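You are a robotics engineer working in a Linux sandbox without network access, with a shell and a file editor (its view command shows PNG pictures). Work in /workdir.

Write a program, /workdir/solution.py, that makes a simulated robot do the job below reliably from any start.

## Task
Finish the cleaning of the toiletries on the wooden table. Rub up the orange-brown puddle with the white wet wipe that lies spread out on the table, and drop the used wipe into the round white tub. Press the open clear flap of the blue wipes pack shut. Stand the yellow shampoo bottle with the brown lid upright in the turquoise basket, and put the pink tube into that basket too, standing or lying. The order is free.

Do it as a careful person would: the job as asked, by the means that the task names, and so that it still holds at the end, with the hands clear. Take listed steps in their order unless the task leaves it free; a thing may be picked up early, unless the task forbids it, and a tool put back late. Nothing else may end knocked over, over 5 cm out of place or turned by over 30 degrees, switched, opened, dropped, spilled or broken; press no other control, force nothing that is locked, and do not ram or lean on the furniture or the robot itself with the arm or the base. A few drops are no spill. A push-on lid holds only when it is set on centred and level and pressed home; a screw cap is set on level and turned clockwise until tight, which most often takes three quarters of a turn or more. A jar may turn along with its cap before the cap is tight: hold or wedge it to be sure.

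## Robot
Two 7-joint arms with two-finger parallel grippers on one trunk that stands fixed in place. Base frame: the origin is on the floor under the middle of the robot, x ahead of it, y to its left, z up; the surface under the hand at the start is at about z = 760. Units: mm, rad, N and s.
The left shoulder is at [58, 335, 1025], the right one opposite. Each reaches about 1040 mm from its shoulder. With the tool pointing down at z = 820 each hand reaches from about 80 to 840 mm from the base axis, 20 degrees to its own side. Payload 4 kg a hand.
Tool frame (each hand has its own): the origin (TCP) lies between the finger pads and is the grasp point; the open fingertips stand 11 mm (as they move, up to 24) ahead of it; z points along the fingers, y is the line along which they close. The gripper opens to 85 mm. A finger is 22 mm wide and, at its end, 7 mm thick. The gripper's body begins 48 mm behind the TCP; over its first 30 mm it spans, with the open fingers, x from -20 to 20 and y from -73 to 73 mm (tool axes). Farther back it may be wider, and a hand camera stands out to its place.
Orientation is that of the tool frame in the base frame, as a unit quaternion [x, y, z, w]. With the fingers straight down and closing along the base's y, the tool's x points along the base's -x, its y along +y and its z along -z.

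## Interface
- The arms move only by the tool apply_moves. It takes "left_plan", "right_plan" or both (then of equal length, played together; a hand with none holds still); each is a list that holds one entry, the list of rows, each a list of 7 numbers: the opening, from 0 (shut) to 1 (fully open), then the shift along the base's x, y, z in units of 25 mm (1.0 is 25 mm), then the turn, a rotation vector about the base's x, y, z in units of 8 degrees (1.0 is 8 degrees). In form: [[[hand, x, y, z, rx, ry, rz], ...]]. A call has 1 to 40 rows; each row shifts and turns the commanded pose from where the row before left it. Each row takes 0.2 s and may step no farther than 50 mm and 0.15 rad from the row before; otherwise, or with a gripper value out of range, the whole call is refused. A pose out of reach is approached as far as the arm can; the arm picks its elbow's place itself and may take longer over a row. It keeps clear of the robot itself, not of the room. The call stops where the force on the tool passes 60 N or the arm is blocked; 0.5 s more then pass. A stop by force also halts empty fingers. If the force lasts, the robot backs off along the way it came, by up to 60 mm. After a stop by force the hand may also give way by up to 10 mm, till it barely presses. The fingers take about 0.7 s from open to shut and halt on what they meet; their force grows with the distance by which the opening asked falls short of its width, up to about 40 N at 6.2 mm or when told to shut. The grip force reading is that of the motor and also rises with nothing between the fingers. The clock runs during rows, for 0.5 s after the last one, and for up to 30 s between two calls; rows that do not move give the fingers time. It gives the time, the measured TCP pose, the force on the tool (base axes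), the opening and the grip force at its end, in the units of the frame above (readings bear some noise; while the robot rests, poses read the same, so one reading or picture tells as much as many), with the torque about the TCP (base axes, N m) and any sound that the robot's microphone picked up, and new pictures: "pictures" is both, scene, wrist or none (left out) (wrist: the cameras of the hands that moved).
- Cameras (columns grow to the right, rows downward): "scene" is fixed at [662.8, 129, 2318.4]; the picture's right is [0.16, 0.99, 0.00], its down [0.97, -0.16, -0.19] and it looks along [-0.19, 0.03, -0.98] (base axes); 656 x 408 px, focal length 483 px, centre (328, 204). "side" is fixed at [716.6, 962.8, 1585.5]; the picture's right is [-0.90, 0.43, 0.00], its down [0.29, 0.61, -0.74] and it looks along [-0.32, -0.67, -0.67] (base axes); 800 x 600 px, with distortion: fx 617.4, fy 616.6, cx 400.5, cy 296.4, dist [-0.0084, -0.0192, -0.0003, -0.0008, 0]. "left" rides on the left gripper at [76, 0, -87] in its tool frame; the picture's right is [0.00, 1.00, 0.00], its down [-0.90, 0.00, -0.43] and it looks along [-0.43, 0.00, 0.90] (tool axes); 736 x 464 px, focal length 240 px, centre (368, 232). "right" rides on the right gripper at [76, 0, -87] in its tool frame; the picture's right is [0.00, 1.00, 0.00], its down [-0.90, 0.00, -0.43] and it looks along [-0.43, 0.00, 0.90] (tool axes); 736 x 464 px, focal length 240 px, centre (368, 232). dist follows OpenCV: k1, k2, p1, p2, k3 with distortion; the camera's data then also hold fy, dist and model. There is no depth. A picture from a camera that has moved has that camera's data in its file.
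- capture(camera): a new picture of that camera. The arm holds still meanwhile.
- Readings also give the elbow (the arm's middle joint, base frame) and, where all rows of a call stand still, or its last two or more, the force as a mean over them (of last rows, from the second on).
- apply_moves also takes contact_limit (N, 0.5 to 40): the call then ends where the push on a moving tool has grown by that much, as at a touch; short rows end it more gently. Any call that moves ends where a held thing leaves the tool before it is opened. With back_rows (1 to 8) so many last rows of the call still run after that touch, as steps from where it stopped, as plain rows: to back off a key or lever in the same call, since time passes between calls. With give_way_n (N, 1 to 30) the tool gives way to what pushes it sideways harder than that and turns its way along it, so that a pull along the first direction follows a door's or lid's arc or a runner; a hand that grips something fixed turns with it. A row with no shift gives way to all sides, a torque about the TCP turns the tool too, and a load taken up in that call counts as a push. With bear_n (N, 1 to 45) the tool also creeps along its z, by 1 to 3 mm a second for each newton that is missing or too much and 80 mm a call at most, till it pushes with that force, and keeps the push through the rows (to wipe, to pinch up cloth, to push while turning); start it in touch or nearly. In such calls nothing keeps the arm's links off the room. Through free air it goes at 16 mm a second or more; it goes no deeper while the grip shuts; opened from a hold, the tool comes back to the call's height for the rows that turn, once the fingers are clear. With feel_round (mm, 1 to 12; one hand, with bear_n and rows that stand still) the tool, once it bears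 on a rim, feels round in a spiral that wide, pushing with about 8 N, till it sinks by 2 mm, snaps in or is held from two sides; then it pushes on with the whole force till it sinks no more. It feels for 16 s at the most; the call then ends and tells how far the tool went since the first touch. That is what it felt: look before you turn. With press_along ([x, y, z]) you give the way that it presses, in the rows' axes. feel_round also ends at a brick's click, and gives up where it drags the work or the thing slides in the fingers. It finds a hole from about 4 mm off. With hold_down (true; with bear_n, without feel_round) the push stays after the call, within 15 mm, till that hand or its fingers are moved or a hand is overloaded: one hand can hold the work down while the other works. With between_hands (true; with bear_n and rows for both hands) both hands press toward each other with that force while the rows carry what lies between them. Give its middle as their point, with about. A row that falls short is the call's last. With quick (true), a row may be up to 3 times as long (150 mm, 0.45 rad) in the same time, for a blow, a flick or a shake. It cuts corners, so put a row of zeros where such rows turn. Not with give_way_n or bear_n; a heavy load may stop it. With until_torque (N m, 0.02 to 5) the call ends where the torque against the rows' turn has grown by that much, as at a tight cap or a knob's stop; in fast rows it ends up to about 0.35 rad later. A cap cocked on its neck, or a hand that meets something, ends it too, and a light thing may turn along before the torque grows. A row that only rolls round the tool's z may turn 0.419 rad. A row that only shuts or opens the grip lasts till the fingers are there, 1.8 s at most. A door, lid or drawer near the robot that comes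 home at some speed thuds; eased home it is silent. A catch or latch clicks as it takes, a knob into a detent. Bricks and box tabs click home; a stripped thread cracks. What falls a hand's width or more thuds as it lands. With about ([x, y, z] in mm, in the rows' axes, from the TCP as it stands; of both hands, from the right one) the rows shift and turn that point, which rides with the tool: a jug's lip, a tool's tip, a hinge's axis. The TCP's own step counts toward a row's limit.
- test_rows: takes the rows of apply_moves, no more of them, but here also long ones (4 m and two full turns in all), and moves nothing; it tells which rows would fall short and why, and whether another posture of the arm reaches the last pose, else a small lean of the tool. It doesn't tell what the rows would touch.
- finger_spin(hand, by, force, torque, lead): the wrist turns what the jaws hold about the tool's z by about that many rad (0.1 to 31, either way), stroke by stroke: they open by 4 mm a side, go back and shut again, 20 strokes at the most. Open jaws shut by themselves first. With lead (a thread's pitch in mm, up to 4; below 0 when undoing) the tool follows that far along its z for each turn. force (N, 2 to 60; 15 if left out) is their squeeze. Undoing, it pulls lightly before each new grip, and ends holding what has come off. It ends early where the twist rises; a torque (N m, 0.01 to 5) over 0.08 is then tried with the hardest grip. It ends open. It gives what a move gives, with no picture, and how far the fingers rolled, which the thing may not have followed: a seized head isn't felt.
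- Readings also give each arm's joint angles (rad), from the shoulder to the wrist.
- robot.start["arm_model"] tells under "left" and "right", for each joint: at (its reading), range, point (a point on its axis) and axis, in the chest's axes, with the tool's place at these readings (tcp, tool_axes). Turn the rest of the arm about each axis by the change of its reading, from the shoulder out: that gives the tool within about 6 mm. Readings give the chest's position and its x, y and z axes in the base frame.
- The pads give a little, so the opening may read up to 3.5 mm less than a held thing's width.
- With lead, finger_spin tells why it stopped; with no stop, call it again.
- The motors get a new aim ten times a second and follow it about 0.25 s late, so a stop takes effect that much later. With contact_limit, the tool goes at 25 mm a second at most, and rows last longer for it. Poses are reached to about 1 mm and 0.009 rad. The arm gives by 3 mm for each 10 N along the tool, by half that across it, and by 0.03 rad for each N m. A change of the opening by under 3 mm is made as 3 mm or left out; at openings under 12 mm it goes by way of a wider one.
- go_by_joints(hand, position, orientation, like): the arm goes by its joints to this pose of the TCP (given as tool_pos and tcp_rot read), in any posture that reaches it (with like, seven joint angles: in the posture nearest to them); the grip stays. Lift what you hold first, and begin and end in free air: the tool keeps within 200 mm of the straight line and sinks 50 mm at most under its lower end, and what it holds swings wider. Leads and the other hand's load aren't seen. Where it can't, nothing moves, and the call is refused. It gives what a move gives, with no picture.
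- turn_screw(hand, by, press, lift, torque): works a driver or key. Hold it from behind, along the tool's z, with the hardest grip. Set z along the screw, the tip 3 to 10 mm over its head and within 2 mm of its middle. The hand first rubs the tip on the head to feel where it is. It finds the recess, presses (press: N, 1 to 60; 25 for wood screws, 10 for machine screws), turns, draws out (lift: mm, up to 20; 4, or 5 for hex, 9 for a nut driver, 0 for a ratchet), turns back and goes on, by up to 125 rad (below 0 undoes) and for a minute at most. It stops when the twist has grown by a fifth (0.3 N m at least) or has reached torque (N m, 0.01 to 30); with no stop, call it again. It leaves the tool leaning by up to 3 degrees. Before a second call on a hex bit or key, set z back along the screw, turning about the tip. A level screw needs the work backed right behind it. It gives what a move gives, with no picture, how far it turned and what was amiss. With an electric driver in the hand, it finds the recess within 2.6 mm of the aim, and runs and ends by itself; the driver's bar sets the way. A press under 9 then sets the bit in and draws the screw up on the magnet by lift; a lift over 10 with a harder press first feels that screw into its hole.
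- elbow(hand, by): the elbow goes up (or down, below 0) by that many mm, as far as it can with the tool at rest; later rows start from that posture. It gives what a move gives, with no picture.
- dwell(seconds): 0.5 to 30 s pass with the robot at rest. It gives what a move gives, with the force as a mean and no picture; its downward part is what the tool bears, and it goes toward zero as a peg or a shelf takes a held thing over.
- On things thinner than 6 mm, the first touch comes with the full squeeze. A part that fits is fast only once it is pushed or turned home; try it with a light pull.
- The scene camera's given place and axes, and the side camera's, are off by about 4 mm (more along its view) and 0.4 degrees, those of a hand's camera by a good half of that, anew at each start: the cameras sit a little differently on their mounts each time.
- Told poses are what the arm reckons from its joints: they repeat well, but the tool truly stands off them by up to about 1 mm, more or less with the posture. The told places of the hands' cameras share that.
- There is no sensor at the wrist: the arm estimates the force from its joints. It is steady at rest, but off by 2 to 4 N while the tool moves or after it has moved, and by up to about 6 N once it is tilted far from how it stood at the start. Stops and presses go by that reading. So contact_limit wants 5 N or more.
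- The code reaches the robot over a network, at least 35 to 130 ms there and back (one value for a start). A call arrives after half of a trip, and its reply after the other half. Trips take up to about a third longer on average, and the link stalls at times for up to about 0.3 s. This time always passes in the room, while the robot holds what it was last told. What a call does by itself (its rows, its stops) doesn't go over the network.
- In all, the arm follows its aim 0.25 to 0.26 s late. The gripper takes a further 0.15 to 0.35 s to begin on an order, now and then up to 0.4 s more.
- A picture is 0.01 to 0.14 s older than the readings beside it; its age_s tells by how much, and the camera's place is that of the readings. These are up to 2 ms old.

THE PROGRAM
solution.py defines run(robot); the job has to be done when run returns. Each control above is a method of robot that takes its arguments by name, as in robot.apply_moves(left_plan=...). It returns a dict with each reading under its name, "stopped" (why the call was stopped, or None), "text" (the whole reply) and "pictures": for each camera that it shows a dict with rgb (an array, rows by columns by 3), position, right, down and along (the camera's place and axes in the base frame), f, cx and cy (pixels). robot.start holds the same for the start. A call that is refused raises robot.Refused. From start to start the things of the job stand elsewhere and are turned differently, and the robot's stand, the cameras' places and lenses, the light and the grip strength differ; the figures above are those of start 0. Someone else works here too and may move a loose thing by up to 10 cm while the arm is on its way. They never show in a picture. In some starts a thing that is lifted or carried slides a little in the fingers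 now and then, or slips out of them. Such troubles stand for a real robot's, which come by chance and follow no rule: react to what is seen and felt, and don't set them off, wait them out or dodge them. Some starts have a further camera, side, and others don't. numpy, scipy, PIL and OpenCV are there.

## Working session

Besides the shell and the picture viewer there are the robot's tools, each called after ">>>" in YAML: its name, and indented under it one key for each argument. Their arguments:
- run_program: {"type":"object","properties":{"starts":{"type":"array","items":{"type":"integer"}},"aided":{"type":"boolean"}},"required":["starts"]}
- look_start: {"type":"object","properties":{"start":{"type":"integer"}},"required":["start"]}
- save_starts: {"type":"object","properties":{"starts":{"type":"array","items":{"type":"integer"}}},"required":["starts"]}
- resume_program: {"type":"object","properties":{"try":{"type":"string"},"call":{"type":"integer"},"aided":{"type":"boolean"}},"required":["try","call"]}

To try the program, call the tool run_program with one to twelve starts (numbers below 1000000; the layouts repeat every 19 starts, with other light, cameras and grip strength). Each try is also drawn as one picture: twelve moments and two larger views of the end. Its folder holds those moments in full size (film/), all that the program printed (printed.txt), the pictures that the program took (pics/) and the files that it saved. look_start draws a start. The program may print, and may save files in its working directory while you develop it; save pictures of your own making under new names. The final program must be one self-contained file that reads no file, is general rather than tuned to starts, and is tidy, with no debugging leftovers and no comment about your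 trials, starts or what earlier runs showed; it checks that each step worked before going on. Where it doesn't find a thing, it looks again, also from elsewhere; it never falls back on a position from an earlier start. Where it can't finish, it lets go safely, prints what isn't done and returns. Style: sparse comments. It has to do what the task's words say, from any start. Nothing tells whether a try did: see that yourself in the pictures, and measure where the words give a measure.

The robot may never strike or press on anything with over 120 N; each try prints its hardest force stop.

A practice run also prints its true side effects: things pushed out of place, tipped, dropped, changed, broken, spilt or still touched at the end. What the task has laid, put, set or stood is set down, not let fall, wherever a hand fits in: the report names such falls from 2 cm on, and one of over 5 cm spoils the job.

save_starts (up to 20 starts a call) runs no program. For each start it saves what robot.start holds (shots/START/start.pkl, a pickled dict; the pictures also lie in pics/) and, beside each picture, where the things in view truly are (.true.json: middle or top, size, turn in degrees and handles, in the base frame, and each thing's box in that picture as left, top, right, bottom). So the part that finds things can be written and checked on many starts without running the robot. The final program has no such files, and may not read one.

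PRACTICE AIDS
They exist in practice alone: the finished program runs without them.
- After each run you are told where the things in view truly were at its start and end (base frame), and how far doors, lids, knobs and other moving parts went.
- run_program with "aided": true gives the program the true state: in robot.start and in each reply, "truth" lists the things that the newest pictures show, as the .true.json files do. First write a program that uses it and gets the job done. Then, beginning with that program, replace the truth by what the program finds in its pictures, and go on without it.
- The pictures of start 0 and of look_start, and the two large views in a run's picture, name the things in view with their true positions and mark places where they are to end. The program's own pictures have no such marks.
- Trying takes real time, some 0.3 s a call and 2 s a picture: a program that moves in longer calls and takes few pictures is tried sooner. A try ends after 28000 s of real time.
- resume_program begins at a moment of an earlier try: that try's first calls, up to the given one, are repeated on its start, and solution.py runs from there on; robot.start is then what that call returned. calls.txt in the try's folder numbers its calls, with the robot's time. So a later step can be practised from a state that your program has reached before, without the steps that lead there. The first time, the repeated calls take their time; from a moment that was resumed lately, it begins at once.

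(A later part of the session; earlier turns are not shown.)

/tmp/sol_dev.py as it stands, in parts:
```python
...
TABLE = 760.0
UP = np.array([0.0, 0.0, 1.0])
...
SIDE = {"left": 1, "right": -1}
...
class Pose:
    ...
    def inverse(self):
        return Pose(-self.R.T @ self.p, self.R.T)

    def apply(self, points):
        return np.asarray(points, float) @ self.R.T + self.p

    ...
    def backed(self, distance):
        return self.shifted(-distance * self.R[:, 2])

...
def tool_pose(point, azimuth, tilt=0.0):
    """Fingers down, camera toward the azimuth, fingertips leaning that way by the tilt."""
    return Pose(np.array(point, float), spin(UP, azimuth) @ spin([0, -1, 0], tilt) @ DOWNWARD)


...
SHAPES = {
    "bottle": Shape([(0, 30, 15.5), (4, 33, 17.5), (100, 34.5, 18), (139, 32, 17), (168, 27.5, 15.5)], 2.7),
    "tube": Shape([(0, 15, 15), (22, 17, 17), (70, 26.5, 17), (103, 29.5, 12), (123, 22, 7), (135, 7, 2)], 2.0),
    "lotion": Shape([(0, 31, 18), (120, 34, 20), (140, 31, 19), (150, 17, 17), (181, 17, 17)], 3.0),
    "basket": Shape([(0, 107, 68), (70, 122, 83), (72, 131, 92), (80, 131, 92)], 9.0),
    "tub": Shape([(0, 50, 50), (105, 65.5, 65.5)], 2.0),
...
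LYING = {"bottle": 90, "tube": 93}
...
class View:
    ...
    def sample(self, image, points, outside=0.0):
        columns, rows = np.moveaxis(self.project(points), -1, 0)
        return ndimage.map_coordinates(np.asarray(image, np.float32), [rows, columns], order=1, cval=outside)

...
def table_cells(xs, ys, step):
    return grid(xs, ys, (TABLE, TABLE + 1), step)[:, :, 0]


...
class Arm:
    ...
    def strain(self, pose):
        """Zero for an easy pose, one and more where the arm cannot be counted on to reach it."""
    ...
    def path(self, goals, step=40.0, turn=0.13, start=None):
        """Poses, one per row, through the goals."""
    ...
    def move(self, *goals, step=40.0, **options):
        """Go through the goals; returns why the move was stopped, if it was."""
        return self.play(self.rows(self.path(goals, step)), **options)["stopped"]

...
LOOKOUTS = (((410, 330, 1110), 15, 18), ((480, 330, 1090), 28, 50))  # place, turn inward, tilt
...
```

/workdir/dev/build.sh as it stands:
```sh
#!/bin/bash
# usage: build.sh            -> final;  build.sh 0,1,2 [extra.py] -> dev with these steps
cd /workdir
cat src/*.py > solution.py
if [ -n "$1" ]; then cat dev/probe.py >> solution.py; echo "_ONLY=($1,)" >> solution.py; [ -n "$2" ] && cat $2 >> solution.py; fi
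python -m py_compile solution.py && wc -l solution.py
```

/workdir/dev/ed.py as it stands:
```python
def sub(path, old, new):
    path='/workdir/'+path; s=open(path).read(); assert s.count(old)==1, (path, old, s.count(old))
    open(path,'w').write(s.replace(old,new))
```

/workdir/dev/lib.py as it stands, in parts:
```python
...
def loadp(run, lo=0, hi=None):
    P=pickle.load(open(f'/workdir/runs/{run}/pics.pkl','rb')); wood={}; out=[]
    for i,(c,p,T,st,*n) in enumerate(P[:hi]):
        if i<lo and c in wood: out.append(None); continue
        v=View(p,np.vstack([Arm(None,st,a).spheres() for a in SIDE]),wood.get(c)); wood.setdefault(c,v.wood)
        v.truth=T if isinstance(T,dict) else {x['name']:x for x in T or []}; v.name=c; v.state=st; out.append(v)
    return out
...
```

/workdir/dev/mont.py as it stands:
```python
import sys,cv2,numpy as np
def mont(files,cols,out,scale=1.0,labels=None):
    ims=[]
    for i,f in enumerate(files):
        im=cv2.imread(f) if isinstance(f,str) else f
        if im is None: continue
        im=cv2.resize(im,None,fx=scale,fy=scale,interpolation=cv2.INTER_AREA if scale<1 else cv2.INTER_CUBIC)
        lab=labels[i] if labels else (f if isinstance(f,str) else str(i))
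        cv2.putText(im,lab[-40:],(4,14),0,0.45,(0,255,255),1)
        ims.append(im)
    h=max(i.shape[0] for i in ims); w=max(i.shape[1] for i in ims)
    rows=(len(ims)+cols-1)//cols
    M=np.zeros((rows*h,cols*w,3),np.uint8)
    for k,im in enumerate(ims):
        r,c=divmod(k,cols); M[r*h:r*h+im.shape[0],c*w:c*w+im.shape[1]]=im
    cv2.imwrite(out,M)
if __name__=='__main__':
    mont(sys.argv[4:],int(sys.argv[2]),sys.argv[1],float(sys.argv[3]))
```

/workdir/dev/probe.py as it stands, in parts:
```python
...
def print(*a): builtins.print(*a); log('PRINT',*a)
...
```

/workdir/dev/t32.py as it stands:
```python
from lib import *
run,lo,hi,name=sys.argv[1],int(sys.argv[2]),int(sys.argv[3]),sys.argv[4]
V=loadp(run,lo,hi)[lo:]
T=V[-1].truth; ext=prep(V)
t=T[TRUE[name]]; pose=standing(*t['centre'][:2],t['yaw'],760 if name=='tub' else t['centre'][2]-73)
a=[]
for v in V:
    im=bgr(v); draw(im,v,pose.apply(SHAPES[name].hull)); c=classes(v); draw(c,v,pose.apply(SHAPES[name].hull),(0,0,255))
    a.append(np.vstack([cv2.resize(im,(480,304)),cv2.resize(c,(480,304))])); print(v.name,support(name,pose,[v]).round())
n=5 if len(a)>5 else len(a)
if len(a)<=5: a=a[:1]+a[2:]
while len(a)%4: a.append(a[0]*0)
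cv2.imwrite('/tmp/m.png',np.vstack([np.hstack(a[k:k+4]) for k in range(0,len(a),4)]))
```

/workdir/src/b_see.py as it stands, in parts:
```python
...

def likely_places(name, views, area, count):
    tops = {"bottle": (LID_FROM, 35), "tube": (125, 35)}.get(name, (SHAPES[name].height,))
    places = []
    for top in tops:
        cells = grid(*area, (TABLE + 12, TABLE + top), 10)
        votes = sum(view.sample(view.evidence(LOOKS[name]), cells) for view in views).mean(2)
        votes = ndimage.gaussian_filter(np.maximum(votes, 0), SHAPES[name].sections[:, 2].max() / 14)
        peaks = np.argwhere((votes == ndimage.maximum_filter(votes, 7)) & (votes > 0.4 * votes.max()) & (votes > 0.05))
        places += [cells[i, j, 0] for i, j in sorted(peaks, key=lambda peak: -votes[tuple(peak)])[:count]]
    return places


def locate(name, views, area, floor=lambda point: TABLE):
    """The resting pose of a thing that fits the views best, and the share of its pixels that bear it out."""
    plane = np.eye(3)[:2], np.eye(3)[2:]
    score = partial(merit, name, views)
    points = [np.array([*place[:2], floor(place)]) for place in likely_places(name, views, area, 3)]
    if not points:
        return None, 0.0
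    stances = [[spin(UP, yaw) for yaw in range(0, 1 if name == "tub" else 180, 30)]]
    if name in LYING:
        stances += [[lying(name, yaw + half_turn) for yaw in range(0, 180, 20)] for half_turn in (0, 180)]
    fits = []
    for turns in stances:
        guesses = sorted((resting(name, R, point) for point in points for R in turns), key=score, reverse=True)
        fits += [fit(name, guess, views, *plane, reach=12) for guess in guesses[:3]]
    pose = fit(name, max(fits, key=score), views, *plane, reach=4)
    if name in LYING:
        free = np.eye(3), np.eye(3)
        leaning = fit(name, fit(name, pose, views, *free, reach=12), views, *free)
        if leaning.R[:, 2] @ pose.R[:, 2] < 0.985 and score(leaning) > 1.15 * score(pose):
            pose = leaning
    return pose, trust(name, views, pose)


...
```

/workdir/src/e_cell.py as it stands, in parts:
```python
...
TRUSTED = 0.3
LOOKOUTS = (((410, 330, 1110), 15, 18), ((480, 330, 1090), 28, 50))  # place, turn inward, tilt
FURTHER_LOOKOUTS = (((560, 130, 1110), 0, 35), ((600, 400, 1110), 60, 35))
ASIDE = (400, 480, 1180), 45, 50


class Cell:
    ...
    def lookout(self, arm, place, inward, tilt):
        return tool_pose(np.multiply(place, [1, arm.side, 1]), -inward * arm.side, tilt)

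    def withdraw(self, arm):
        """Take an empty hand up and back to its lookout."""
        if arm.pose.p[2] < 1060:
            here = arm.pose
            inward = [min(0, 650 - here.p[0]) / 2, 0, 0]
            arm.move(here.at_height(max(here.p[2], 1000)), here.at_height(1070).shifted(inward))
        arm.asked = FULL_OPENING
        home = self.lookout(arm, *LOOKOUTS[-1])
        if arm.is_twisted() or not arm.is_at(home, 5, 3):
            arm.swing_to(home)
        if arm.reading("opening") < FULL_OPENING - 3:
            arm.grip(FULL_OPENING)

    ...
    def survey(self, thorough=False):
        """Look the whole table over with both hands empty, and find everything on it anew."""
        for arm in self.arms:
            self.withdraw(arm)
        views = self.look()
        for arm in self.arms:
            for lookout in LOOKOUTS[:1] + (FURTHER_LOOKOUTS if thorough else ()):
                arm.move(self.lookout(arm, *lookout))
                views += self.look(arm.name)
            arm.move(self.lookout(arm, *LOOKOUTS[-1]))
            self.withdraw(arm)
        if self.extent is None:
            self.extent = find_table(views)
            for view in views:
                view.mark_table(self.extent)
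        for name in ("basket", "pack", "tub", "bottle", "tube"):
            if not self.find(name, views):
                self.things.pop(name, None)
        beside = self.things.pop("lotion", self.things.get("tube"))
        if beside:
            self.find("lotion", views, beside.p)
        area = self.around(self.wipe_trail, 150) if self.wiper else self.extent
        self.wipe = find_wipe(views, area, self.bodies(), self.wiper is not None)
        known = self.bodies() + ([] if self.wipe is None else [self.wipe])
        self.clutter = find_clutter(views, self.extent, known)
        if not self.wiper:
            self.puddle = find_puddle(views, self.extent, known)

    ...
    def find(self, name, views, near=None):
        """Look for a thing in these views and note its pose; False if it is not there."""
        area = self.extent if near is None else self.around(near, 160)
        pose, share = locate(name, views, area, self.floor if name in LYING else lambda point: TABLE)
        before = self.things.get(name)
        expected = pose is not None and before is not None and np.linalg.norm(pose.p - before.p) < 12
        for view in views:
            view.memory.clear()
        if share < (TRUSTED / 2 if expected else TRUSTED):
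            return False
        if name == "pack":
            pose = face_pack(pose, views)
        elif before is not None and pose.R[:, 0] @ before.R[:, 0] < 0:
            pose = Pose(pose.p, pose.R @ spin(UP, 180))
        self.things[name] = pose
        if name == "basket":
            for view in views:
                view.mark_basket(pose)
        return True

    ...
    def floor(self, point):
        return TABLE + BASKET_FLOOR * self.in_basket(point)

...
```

View /tmp/m.png

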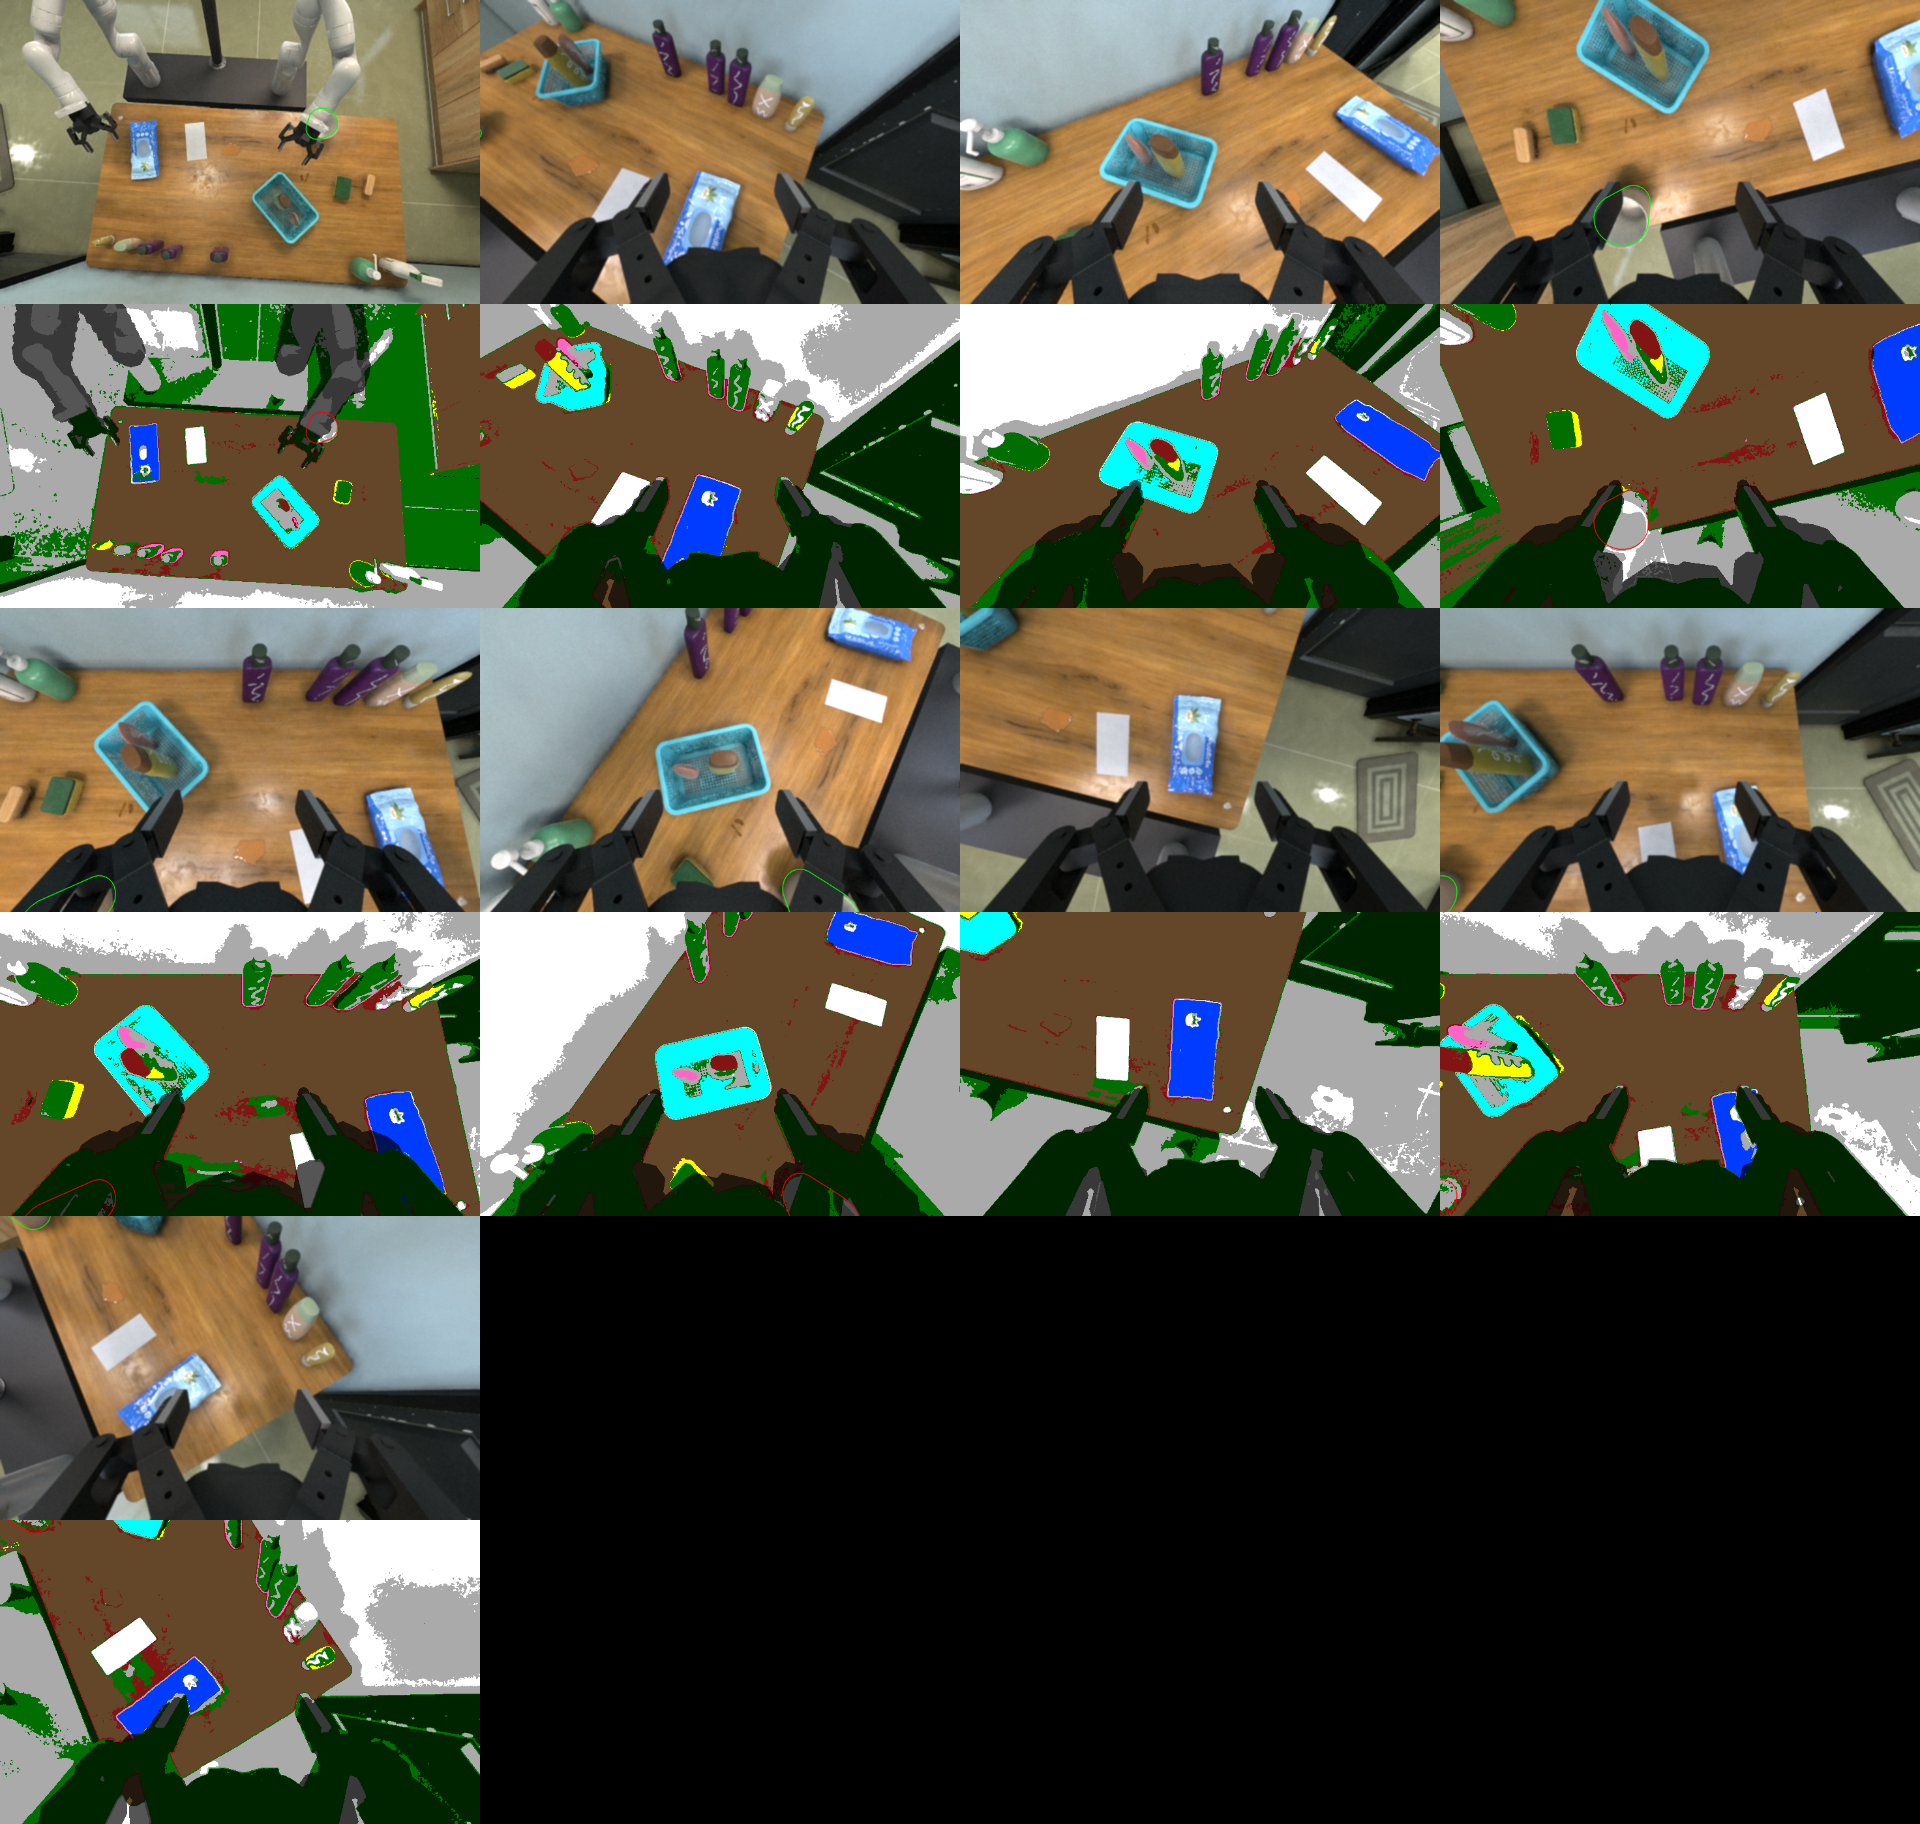

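```bash
cd /workdir/dev && python t32.py 019_start94 28 33 bottle
```

```text
scene [-27. 119.]
right [2251. 2409.]
left [307. 522.]
left [182. 350.]
right [0. 0.]
```

View /tmp/m.png

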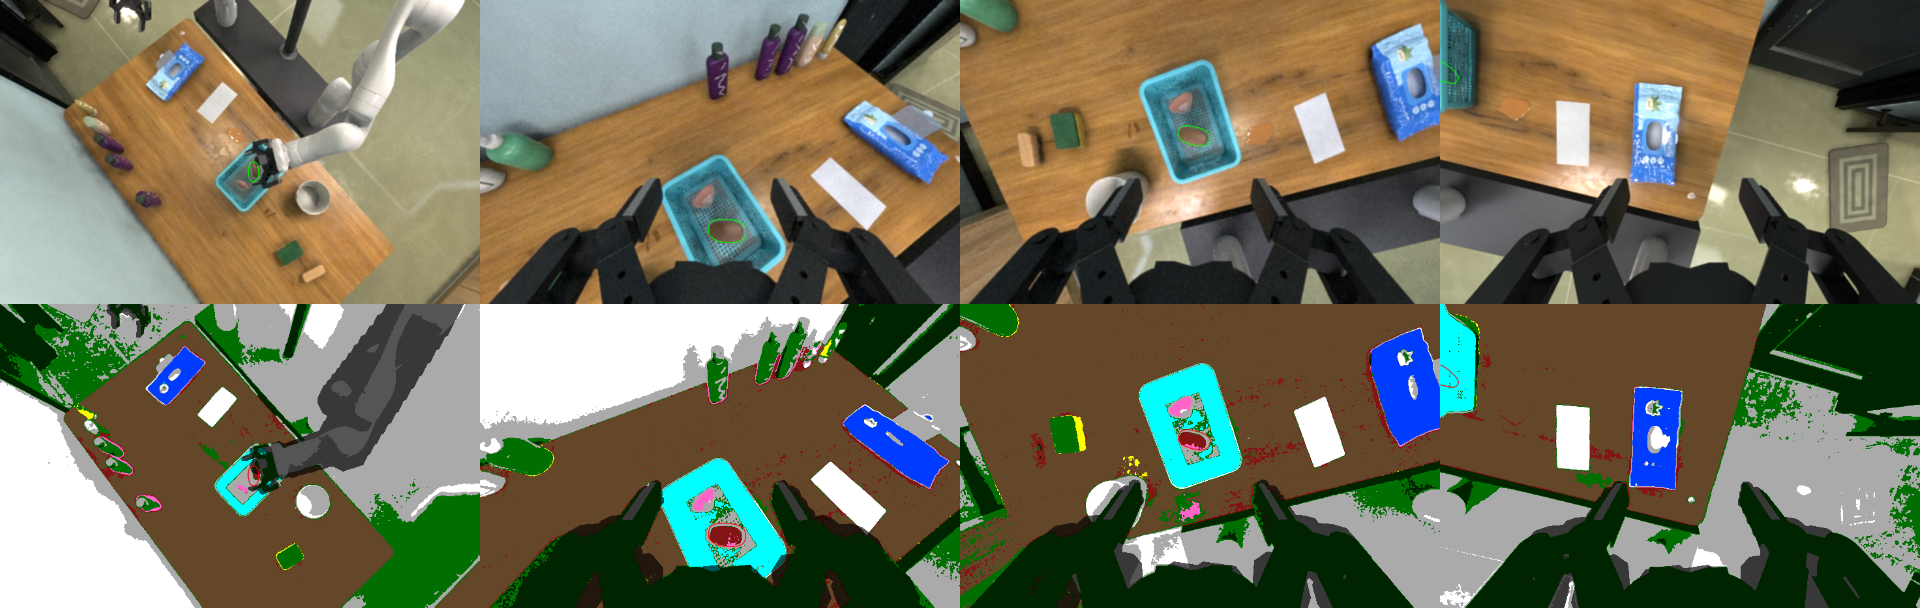

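```bash
cd /workdir/dev && cat > t33.py <<'E'
from lib import *
import copy
v0=loadp('019_start99',47,48)[47]; st=v0.state; arms={n:Arm(None,st,n) for n in SIDE}
tool=arms['left'].pose; cam=tool.inverse()@Pose(v0.position,v0.axes.T)
def view(arm,place,inward,tilt):
    t=tool_pose(np.multiply(place,[1,arm.side,1]),-inward*arm.side,tilt); c=t@cam; v=copy.copy(v0); v.position=c.p; v.axes=c.R.T
    if arm.side>0: print('  ',place,inward,tilt,'strain %.2f'%arm.strain(t),'cam',c.p.round(),'wrist',t.backed(310).p.round())
    return v
def cover(L):
    V=[view(a,*l) for a in arms.values() for l in L]; cells=table_cells((190,950),(-580,980),5)
    vis=np.array([(v.sample(~v.hidden,cells+0*UP)>.5)&(v.sample(~v.hidden,cells+105*UP)>.5) for v in V])
    d=np.array([(cells+50*UP-v.position) for v in V]); d/=np.linalg.norm(d,axis=-1,keepdims=True)
    par=np.max([np.degrees(np.arccos(np.clip((d[i]*d[j]).sum(-1),-1,1)))*vis[i]*vis[j] for i in range(len(V)) for j in range(i)],0)
    a=cv2.applyColorMap(np.uint8(vis.sum(0)*42),cv2.COLORMAP_JET); b=cv2.applyColorMap(np.uint8(np.clip(par*4,0,255)),cv2.COLORMAP_JET)
    for im in a,b:
        for y in range(-400,901,200): im[:,(y+580)//5]=255*(y==0)
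        for x in range(300,901,200): im[(x-190)//5]=0
    return cv2.resize(np.hstack([a[::-1,::-1],b[::-1,::-1]]),None,fx=2,fy=2,interpolation=0)
H=LOOKOUTS[-1]
sets=[LOOKOUTS,[((300,430,1130),0,10),((430,140,1130),-45,25),H],[((290,460,1130),15,12),((400,160,1130),-60,30),H],[((300,460,1130),10,12),((380,150,1150),-60,30),((600,400,1110),60,35),H]]
cv2.imwrite('/tmp/m.png',np.vstack([(print(),cover(s))[1] for s in sets]))
E
python t33.py
```

```text
   (410, 330, 1110) 15 18 strain 0.00 cam [ 453.  318. 1216.] wrist [ 317.  355. 1405.]
   (480, 330, 1090) 28 50 strain 0.00 cam [ 464.  338. 1204.] wrist [ 270.  441. 1289.]

   (300, 430, 1130) 0 10 strain 0.00 cam [ 359.  429. 1229.] wrist [ 246.  430. 1435.]
   (430, 140, 1130) -45 25 strain 0.00 cam [ 453.  162. 1241.] wrist [ 337.   47. 1411.]
   (480, 330, 1090) 28 50 strain 0.00 cam [ 464.  338. 1204.] wrist [ 270.  441. 1289.]

   (290, 460, 1130) 15 12 strain 0.00 cam [ 344.  445. 1231.] wrist [ 228.  477. 1433.]
   (400, 160, 1130) -60 30 strain 0.18 cam [ 412.  179. 1243.] wrist [ 322.   26. 1398.]
   (480, 330, 1090) 28 50 strain 0.00 cam [ 464.  338. 1204.] wrist [ 270.  441. 1289.]

   (300, 460, 1130) 10 12 strain 0.00 cam [ 355.  449. 1231.] wrist [ 237.  471. 1433.]
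   (380, 150, 1150) -60 30 strain 0.29 cam [ 392.  169. 1263.] wrist [ 302.   16. 1418.]
   (600, 400, 1110) 60 35 strain 0.00 cam [ 605.  389. 1224.] wrist [ 511.  554. 1364.]
   (480, 330, 1090) 28 50 strain 0.00 cam [ 464.  338. 1204.] wrist [ 270.  441. 1289.]
```

View /tmp/m.png

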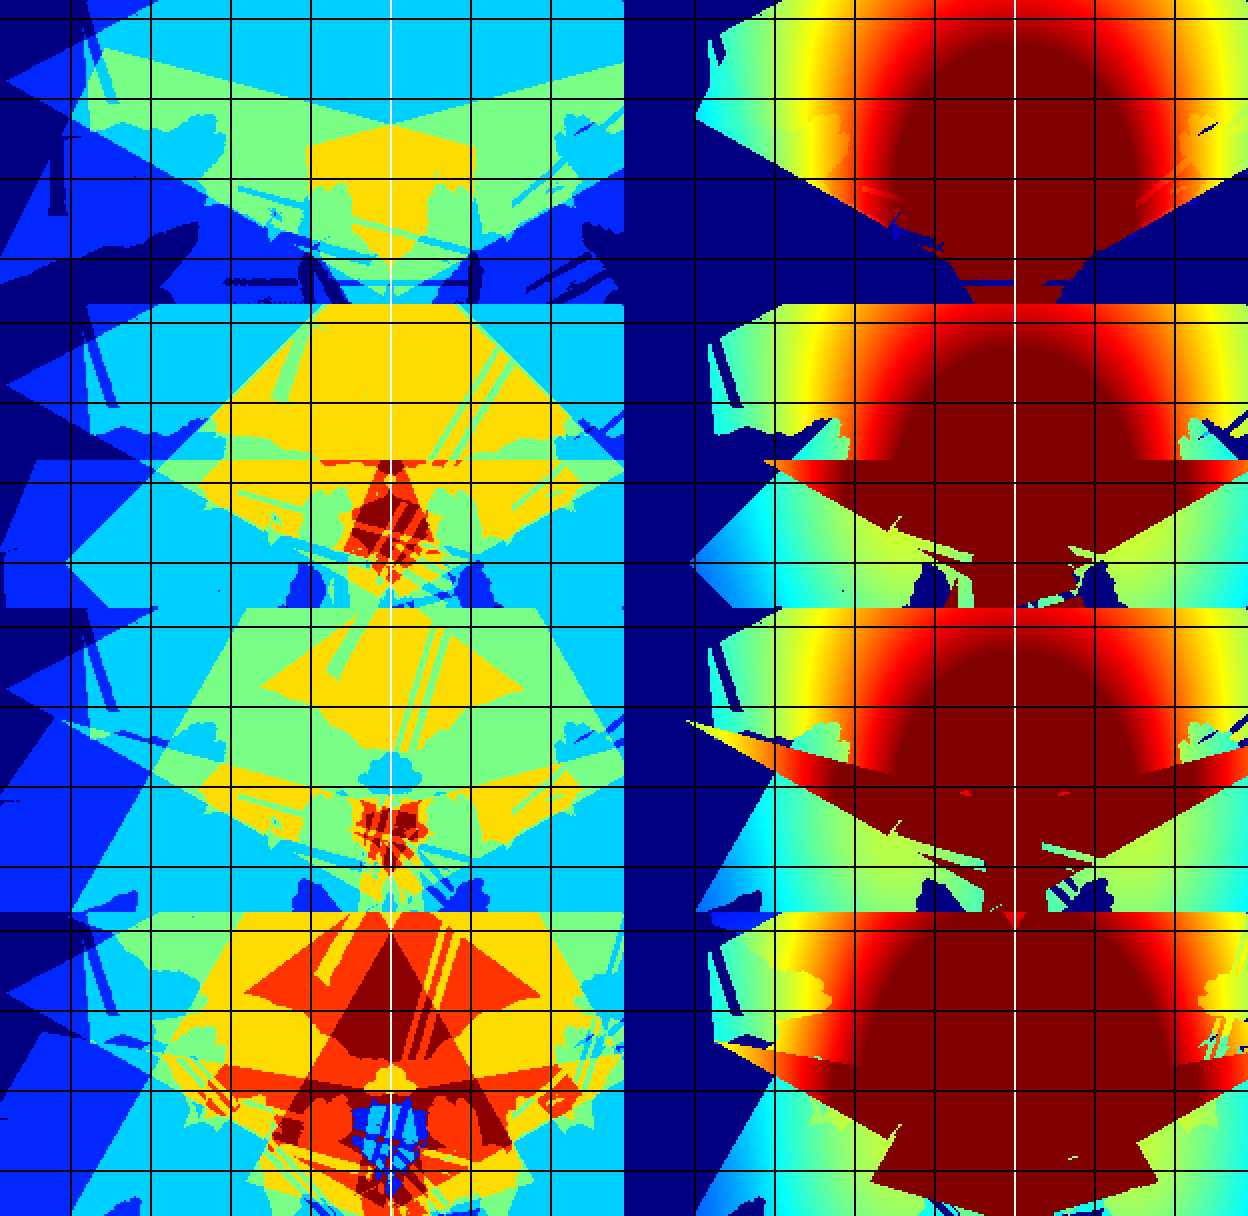

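```bash
cd /workdir && python - <<'E'
import sys; sys.path.insert(0,'dev')
from ed import sub
sub('src/e_cell.py','''LOOKOUTS = (((410, 330, 1110), 15, 18), ((480, 330, 1090), 28, 50))  # place, turn inward, tilt
FURTHER_LOOKOUTS = (((560, 130, 1110), 0, 35), ((600, 400, 1110), 60, 35))
ASIDE = (400, 480, 1180), 45, 50
''','''HOME = (480, 330, 1090), 28, 50  # place, turn inward, tilt
LOOKOUTS = ((300, 450, 1130), 15, 12), ((420, 160, 1130), -50, 28)
FURTHER_LOOKOUTS = ((560, 130, 1110), 0, 35), ((600, 400, 1110), 60, 35)
ASIDE = (400, 480, 1180), 45, 50
''')
sub('src/e_cell.py','''        home = self.lookout(arm, *LOOKOUTS[-1])
''','''        home = self.lookout(arm, *HOME)
''')
sub('src/e_cell.py','''            for lookout in LOOKOUTS[:1] + (''','''            for lookout in LOOKOUTS + (''')
sub('src/e_cell.py','''            arm.move(self.lookout(arm, *LOOKOUTS[-1]))
''','''            arm.move(self.lookout(arm, *HOME))
''')
sub('src/e_cell.py','''        pose, share = locate(name, views, area, self.floor if name in LYING else lambda point: TABLE)
        before = self.things.get(name)
''','''        before = self.things.get(name)
        places = likely_places(name, views, area) + ([before.apply(SHAPES[name].middle)] if before else [])
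        floors = [self.floor(place) if name in LYING else TABLE for place in places]
        pose, share = locate(name, views, [np.array([*place[:2], floor]) for place, floor in zip(places, floors)])
''')
sub('src/b_see.py','''def likely_places(name, views, area, count):''','''def likely_places(name, views, area):''')
sub('src/b_see.py','''        peaks = np.argwhere((votes == ndimage.maximum_filter(votes, 7)) & (votes > 0.4 * votes.max()) & (votes > 0.05))
        places += [cells[i, j, 0] for i, j in sorted(peaks, key=lambda peak: -votes[tuple(peak)])[:count]]
''','''        peaks = np.argwhere((votes == ndimage.maximum_filter(votes, 7)) & (votes > max(0.2 * votes.max(), 0.05)))
        places += [cells[i, j, 0] for i, j in sorted(peaks, key=lambda peak: -votes[tuple(peak)])[:5]]
''')
sub('src/b_see.py','''def locate(name, views, area, floor=lambda point: TABLE):
    """The resting pose of a thing that fits the views best, and the share of its pixels that bear it out."""
    plane = np.eye(3)[:2], np.eye(3)[2:]
    score = partial(merit, name, views)
    points = [np.array([*place[:2], floor(place)]) for place in likely_places(name, views, area, 3)]
    if not points:
        return None, 0.0
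''','''def locate(name, views, points):
    """The resting pose near one of the points that fits the views best, and the share of pixels that bear it out."""
    if not points:
        return None, 0.0
    plane = np.eye(3)[:2], np.eye(3)[2:]
    score = partial(merit, name, views)
''')
E
echo '_ONLY=()' > dev/survey_only.py; dev/build.sh 0 dev/survey_only.py
```

```text
1363 solution.py
```

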